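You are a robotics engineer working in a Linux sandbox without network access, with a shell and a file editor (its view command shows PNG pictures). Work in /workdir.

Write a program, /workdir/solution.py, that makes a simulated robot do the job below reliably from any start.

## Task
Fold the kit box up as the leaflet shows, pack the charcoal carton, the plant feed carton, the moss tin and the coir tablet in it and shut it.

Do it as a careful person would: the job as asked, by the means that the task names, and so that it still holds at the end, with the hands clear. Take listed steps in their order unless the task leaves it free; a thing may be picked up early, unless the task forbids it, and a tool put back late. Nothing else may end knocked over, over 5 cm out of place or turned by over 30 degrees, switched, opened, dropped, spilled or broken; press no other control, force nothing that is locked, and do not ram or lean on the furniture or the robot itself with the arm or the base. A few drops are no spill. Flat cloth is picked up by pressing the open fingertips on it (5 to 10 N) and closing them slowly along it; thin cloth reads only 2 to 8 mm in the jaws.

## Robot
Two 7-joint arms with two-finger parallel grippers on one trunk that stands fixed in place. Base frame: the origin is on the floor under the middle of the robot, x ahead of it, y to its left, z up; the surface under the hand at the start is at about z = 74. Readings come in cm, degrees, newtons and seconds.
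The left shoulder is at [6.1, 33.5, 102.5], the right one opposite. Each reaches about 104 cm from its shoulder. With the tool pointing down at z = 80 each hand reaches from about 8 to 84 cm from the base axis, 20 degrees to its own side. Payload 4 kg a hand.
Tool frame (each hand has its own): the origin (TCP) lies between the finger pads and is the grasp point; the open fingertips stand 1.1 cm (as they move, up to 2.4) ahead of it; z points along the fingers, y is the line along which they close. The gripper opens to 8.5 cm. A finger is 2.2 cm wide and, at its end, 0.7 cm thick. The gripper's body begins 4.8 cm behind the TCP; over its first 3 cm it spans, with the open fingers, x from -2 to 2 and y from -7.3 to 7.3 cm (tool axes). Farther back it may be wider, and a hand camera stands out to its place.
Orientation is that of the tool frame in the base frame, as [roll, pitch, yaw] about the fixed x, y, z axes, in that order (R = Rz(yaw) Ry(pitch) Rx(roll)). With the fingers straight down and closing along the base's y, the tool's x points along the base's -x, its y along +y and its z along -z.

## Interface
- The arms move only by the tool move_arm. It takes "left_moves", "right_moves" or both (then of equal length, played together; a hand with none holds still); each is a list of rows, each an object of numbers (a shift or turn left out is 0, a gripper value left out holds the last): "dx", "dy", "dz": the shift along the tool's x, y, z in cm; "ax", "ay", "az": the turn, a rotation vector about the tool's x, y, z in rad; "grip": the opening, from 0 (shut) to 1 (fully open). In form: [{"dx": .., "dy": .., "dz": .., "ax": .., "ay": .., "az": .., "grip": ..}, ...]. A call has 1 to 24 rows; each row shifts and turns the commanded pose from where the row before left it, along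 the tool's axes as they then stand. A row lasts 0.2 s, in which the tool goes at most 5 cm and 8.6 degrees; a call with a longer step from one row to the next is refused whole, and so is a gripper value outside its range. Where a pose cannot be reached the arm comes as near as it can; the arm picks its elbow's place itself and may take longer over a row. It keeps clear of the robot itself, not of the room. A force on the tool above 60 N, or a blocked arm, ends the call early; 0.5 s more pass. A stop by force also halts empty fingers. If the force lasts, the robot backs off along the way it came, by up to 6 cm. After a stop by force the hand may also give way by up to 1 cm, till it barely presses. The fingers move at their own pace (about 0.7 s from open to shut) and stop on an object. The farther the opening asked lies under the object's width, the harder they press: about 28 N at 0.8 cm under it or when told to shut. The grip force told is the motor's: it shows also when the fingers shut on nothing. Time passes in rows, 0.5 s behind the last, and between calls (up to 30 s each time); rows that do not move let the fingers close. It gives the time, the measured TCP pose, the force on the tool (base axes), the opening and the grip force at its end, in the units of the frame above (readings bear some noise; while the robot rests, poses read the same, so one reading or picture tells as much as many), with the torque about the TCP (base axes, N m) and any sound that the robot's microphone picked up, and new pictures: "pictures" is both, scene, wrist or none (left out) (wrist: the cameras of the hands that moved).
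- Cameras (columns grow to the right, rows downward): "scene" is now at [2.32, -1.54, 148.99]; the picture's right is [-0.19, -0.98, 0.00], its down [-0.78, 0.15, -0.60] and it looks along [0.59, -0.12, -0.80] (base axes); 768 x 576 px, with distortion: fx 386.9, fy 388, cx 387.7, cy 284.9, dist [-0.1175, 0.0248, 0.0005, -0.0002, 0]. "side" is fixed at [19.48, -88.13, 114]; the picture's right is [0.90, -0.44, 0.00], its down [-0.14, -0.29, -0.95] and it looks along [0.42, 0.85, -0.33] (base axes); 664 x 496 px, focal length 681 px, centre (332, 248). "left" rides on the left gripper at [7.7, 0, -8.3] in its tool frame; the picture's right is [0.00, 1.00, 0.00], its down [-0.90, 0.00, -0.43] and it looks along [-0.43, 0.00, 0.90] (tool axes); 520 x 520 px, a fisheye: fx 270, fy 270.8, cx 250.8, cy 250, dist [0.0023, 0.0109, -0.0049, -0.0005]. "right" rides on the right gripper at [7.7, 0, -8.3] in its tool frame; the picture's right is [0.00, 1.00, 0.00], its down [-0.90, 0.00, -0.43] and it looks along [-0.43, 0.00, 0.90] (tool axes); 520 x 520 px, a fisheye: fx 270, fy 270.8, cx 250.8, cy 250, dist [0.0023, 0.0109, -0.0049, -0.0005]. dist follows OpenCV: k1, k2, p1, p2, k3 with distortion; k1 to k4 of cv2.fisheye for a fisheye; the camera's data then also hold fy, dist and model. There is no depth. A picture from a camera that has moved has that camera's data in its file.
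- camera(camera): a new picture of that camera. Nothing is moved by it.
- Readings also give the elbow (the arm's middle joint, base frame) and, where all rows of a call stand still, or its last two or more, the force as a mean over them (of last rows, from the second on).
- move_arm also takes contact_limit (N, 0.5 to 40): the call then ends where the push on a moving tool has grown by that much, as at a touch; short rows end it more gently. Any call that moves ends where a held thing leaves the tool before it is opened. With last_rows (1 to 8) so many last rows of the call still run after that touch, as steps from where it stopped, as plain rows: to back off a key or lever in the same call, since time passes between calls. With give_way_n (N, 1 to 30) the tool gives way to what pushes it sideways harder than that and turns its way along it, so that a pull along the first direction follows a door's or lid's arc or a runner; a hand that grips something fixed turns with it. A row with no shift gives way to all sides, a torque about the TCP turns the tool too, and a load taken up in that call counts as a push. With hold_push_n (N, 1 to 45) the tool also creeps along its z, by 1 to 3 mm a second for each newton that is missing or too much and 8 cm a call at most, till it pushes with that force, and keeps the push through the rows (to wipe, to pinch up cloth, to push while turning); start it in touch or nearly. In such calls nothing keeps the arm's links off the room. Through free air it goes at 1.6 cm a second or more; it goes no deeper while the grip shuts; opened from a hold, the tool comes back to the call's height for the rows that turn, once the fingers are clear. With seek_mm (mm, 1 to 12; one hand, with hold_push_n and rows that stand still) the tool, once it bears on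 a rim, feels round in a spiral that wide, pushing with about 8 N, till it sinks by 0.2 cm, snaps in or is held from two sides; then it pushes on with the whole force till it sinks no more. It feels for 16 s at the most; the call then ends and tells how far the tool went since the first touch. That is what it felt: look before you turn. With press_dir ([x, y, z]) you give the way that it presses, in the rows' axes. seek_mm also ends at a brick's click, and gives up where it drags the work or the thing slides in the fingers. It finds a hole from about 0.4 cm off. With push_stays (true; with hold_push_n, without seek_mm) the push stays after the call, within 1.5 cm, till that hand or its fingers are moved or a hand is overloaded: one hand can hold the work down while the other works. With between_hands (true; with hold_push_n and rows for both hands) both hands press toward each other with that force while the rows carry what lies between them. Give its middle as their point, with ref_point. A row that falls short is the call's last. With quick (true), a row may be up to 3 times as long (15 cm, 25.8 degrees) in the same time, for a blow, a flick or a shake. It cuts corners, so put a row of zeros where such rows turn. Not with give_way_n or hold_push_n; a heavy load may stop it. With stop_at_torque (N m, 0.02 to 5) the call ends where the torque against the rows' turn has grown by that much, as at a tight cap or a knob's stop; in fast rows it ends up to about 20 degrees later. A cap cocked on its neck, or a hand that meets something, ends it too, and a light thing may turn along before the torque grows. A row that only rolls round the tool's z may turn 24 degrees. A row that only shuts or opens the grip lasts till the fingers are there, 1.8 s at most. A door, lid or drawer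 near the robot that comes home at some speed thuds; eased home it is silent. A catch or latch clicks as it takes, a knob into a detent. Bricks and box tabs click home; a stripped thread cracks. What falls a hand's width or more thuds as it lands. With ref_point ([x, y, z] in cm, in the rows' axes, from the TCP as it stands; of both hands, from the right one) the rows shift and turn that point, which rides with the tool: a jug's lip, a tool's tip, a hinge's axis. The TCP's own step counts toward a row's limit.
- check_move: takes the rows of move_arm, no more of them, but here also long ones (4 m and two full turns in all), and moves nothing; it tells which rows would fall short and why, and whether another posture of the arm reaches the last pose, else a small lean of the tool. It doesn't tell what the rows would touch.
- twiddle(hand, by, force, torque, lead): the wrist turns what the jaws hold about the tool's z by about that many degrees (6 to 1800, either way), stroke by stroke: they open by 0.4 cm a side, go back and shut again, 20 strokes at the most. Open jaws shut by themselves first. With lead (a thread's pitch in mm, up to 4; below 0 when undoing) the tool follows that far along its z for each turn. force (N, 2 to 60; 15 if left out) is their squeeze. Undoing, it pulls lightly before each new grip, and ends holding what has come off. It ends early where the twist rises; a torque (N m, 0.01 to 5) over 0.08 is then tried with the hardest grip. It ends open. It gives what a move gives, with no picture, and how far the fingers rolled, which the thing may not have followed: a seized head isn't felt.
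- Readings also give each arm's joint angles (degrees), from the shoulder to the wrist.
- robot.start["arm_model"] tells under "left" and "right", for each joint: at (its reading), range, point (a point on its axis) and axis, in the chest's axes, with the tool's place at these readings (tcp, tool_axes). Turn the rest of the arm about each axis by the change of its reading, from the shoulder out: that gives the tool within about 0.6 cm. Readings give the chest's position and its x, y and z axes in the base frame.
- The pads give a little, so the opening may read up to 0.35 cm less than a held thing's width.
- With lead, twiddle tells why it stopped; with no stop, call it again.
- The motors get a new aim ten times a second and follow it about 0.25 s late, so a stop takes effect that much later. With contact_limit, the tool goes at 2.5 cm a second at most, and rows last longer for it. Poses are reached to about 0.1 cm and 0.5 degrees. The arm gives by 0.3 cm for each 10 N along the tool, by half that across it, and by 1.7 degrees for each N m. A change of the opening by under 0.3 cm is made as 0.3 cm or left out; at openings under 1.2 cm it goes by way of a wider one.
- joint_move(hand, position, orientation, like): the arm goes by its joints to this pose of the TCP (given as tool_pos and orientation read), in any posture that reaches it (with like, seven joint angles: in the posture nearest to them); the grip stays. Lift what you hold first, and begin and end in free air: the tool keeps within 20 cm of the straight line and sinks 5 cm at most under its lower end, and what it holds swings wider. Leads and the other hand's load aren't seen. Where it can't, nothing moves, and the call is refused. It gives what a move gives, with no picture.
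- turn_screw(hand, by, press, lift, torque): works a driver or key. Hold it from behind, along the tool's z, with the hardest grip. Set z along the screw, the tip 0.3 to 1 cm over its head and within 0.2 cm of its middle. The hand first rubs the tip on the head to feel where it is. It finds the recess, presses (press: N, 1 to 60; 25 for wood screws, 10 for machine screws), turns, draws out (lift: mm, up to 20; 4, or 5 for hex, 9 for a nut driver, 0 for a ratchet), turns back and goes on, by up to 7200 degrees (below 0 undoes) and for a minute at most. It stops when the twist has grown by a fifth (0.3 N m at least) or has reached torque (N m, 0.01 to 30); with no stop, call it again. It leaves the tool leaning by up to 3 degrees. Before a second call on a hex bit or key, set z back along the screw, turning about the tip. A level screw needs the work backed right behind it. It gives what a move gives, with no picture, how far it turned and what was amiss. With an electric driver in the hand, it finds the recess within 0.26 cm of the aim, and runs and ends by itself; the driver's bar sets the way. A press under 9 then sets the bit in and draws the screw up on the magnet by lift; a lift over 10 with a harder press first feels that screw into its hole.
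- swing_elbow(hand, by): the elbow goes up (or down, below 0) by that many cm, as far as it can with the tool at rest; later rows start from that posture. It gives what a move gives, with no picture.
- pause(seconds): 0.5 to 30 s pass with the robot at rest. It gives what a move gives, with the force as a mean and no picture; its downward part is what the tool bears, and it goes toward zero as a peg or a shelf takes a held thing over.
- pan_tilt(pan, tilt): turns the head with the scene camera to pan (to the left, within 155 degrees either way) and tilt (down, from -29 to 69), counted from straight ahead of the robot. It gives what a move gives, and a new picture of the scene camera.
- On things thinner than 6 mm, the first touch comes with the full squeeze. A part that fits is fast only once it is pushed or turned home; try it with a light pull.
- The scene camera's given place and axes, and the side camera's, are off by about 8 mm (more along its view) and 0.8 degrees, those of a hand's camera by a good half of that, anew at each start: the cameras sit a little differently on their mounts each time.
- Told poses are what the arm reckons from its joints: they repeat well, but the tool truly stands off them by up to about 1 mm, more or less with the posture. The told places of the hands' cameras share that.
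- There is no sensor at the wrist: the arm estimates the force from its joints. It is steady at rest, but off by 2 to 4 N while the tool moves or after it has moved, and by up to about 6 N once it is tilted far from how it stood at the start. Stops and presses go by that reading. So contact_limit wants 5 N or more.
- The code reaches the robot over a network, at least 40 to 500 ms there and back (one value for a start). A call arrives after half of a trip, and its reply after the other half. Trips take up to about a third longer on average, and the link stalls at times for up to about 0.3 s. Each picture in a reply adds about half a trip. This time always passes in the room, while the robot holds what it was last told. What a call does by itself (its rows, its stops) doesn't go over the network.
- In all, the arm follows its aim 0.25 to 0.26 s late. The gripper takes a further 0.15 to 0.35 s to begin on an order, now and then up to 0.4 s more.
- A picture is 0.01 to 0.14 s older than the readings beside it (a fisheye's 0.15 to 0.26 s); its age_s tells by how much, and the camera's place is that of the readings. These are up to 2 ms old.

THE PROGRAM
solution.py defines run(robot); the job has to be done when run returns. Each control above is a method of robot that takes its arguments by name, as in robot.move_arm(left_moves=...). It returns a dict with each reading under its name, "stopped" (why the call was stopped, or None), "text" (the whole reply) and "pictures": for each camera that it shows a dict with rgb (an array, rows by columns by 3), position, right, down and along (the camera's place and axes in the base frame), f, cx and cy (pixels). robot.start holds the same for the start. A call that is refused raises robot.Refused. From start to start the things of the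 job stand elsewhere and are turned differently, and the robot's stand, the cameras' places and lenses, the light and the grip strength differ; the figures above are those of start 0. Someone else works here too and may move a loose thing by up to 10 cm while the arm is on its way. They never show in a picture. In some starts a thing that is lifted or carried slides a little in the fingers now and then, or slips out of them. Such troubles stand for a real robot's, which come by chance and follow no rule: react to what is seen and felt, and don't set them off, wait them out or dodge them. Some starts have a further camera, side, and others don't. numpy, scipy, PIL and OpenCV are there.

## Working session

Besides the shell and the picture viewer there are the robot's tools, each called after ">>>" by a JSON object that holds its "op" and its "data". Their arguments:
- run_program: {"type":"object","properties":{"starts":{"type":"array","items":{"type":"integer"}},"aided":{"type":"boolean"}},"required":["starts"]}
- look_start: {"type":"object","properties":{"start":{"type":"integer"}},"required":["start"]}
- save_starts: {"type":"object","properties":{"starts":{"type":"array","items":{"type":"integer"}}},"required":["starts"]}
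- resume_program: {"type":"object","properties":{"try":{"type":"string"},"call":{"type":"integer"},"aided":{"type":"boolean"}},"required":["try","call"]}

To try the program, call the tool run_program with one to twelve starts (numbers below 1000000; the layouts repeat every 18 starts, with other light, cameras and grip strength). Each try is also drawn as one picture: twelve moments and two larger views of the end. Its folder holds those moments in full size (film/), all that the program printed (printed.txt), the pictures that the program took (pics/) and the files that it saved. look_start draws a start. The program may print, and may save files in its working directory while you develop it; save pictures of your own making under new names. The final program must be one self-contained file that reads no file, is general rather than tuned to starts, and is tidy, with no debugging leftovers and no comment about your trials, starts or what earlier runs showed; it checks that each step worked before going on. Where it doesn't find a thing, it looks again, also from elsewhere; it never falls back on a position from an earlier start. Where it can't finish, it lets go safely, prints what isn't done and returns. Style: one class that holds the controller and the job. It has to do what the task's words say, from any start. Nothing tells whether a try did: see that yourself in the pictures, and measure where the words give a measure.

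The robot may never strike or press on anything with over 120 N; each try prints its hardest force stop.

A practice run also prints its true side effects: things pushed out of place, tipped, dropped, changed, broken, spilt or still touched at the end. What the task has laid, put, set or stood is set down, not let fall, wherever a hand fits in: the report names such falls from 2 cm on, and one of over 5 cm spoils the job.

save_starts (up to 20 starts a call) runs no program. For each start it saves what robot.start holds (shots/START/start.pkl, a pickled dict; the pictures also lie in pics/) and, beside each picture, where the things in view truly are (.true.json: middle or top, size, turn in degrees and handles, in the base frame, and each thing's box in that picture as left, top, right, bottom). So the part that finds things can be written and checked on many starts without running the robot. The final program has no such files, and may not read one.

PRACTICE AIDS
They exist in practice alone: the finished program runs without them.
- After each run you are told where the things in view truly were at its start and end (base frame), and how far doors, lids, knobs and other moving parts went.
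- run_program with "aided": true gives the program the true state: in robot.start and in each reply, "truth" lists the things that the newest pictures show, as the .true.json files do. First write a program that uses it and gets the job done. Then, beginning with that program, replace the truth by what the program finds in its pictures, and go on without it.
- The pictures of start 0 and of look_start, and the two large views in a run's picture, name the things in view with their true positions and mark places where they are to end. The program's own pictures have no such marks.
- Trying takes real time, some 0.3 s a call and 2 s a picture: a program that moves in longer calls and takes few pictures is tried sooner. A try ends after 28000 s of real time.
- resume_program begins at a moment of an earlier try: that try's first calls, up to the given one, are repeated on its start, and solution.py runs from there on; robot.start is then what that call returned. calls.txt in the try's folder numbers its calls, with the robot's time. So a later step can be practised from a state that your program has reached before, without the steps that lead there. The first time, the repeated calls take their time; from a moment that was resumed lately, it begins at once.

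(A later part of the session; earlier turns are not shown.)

View /workdir/runs/042_start140/film.png

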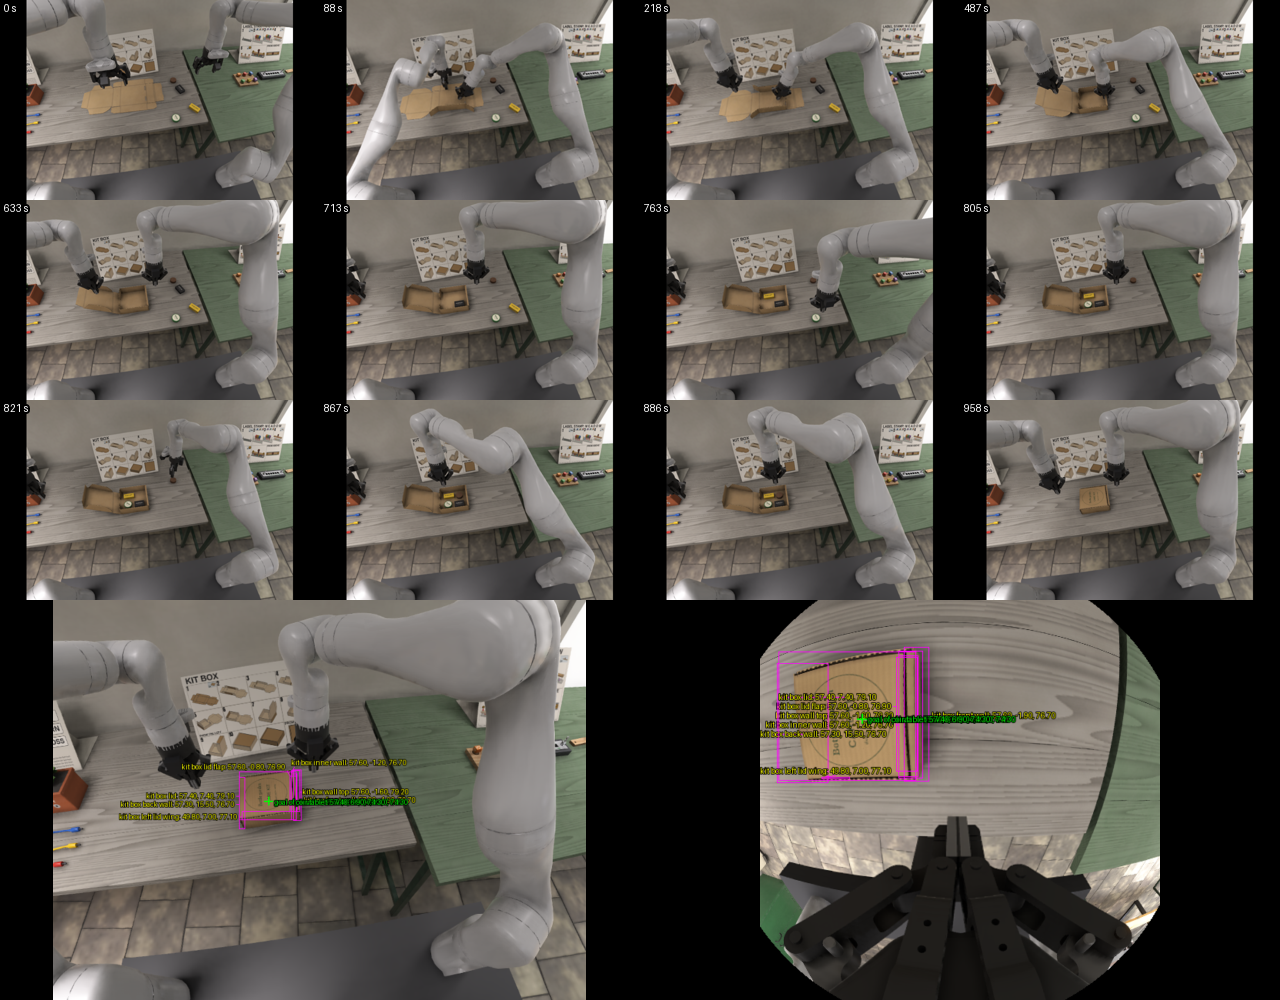

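View /workdir/runs/042_start133/film.png

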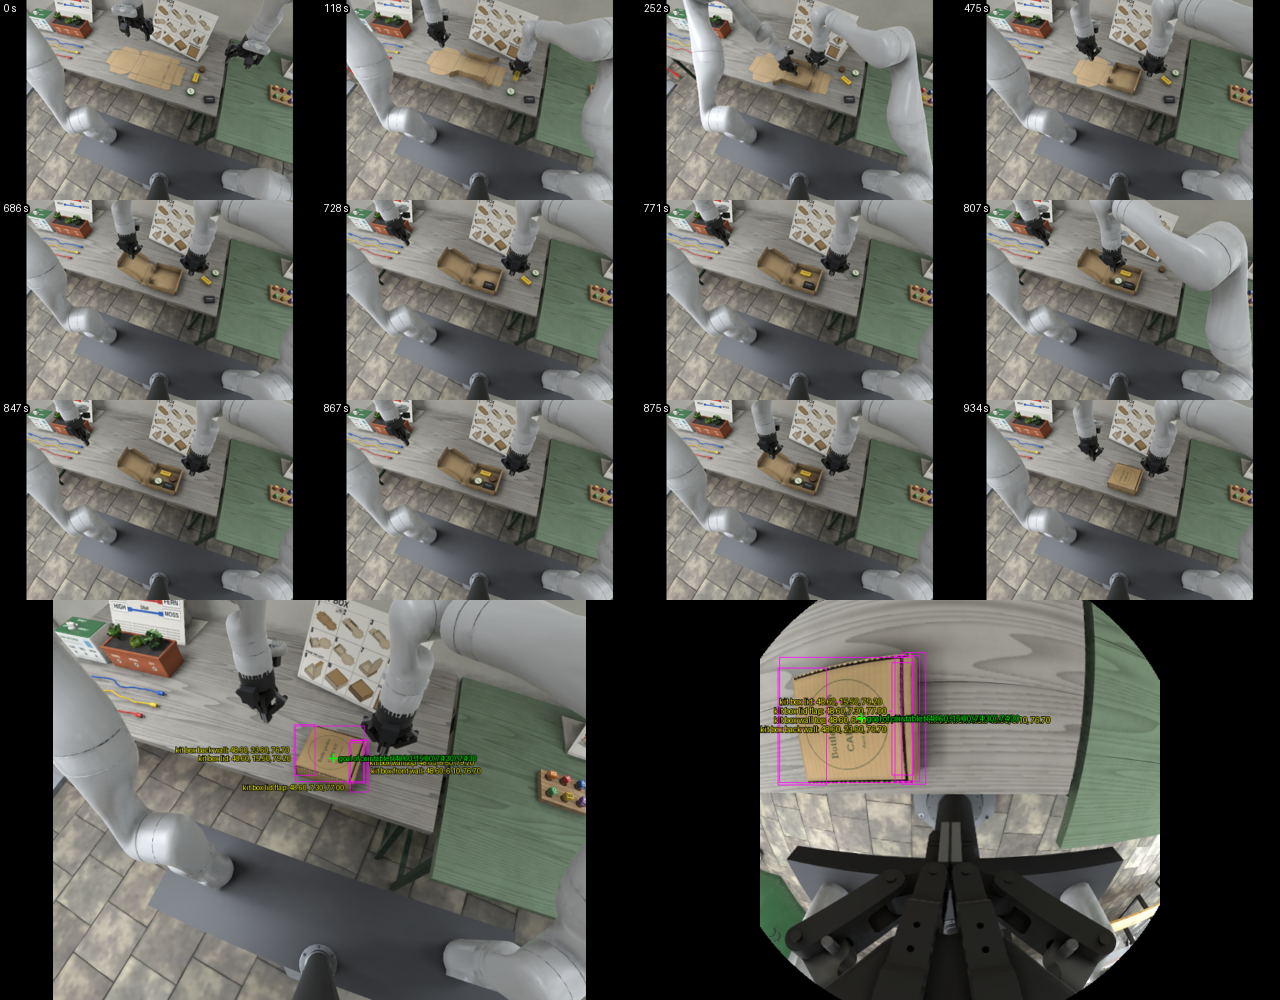

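View /workdir/runs/042_start126/film.png

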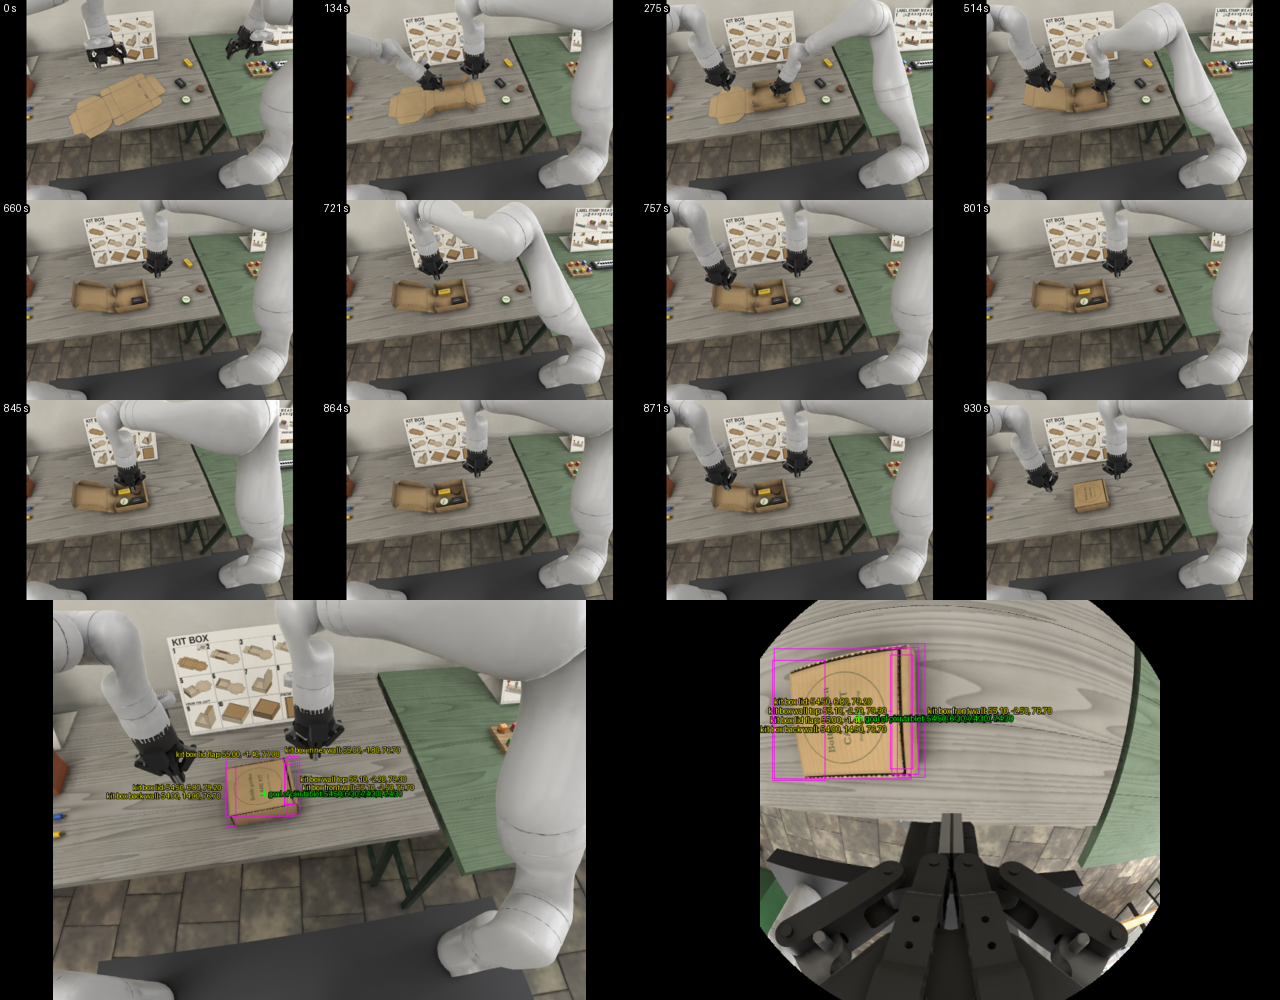

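```bash
cd /workdir && for d in runs/042_start* runs/041_start*; do echo "$d clicks: $(grep -ci click $d/calls.txt) thuds: $(grep -ci thud $d/calls.txt)"; done; head -5 runs/042_start140/calls.txt | cut -c1-300; grep -n -i "click" solution.py
```

```text
runs/042_start126 clicks: 0 thuds: 0
runs/042_start127 clicks: 0 thuds: 0
runs/042_start129 clicks: 0 thuds: 0
runs/042_start130 clicks: 0 thuds: 0
runs/042_start132 clicks: 0 thuds: 0
runs/042_start133 clicks: 0 thuds: 0
runs/042_start135 clicks: 0 thuds: 0
runs/042_start137 clicks: 0 thuds: 0
runs/042_start138 clicks: 0 thuds: 0
runs/042_start140 clicks: 0 thuds: 0
runs/041_start109 clicks: 0 thuds: 0
runs/041_start110 clicks: 0 thuds: 0
runs/041_start112 clicks: 0 thuds: 0
runs/041_start113 clicks: 0 thuds: 0
runs/041_start115 clicks: 0 thuds: 0
runs/041_start116 clicks: 0 thuds: 0
runs/041_start118 clicks: 0 thuds: 0
runs/041_start121 clicks: 0 thuds: 0
runs/041_start122 clicks: 0 thuds: 0
runs/041_start123 clicks: 0 thuds: 0
runs/041_start124 clicks: 0 thuds: 0
runs/041_start125 clicks: 0 thuds: 0
1 1.0 s move_arm
2 5.5 s move_arm
3 6.6 s move_arm
4 10.8 s move_arm
5 12.0 s move_arm
151:        self.clicks = 0
268:            self.clicks += ''.join(re.findall(r'heard: .*', self.reply['text'])).count('click')
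1152:        """Rolls the inner wall over the ears till its tabs click into their slots."""
1161:        if not self.clicks:
1162:            raise RuntimeError('the tabs did not click')
```

```bash
cd /workdir && for d in runs/041_start* runs/042_start*; do cmp -s $d/solution.py solution.py || echo "DIFFERENT $d"; grep -v "^The box is folded, packed and shut.$" $d/printed.txt | grep . | cut -c1-130 | sed "s|^|$d: |"; done; echo; grep -l "The box is folded, packed and shut." runs/04[12]_start*/printed.txt | wc -l
```

```text
runs/041_start112: pack the plant feed carton: stopped in row 24 (right hand): the held thing left the tool; the commanded pose is now the measured o
runs/041_start115: fold the near front ear: stopped in row 12 (right hand): the held thing left the tool; the commanded pose is now the measured one
runs/041_start118: fold the near front ear: the moss tin has been moved
runs/041_start122: pack the charcoal carton: the fingers did not close on the charcoal carton alone
runs/041_start122: pack the charcoal carton: stopped in row 9 (right hand): the held thing left the tool; the commanded pose is now the measured one
runs/041_start124: pack the moss tin: the fingers did not close on the moss tin alone
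runs/041_start125: pack the plant feed carton: the fingers did not close on the plant feed carton alone
runs/041_start125: pack the plant feed carton: stopped in row 24 (right hand): the held thing left the tool; the commanded pose is now the measured o
runs/042_start126: pack the plant feed carton: the plant feed carton has been moved
runs/042_start126: pack the moss tin: stopped in row 14 (right hand): the held thing left the tool; the commanded pose is now the measured one
runs/042_start133: pack the plant feed carton: stopped in row 14 (right hand): the held thing left the tool; the commanded pose is now the measured o

22
```

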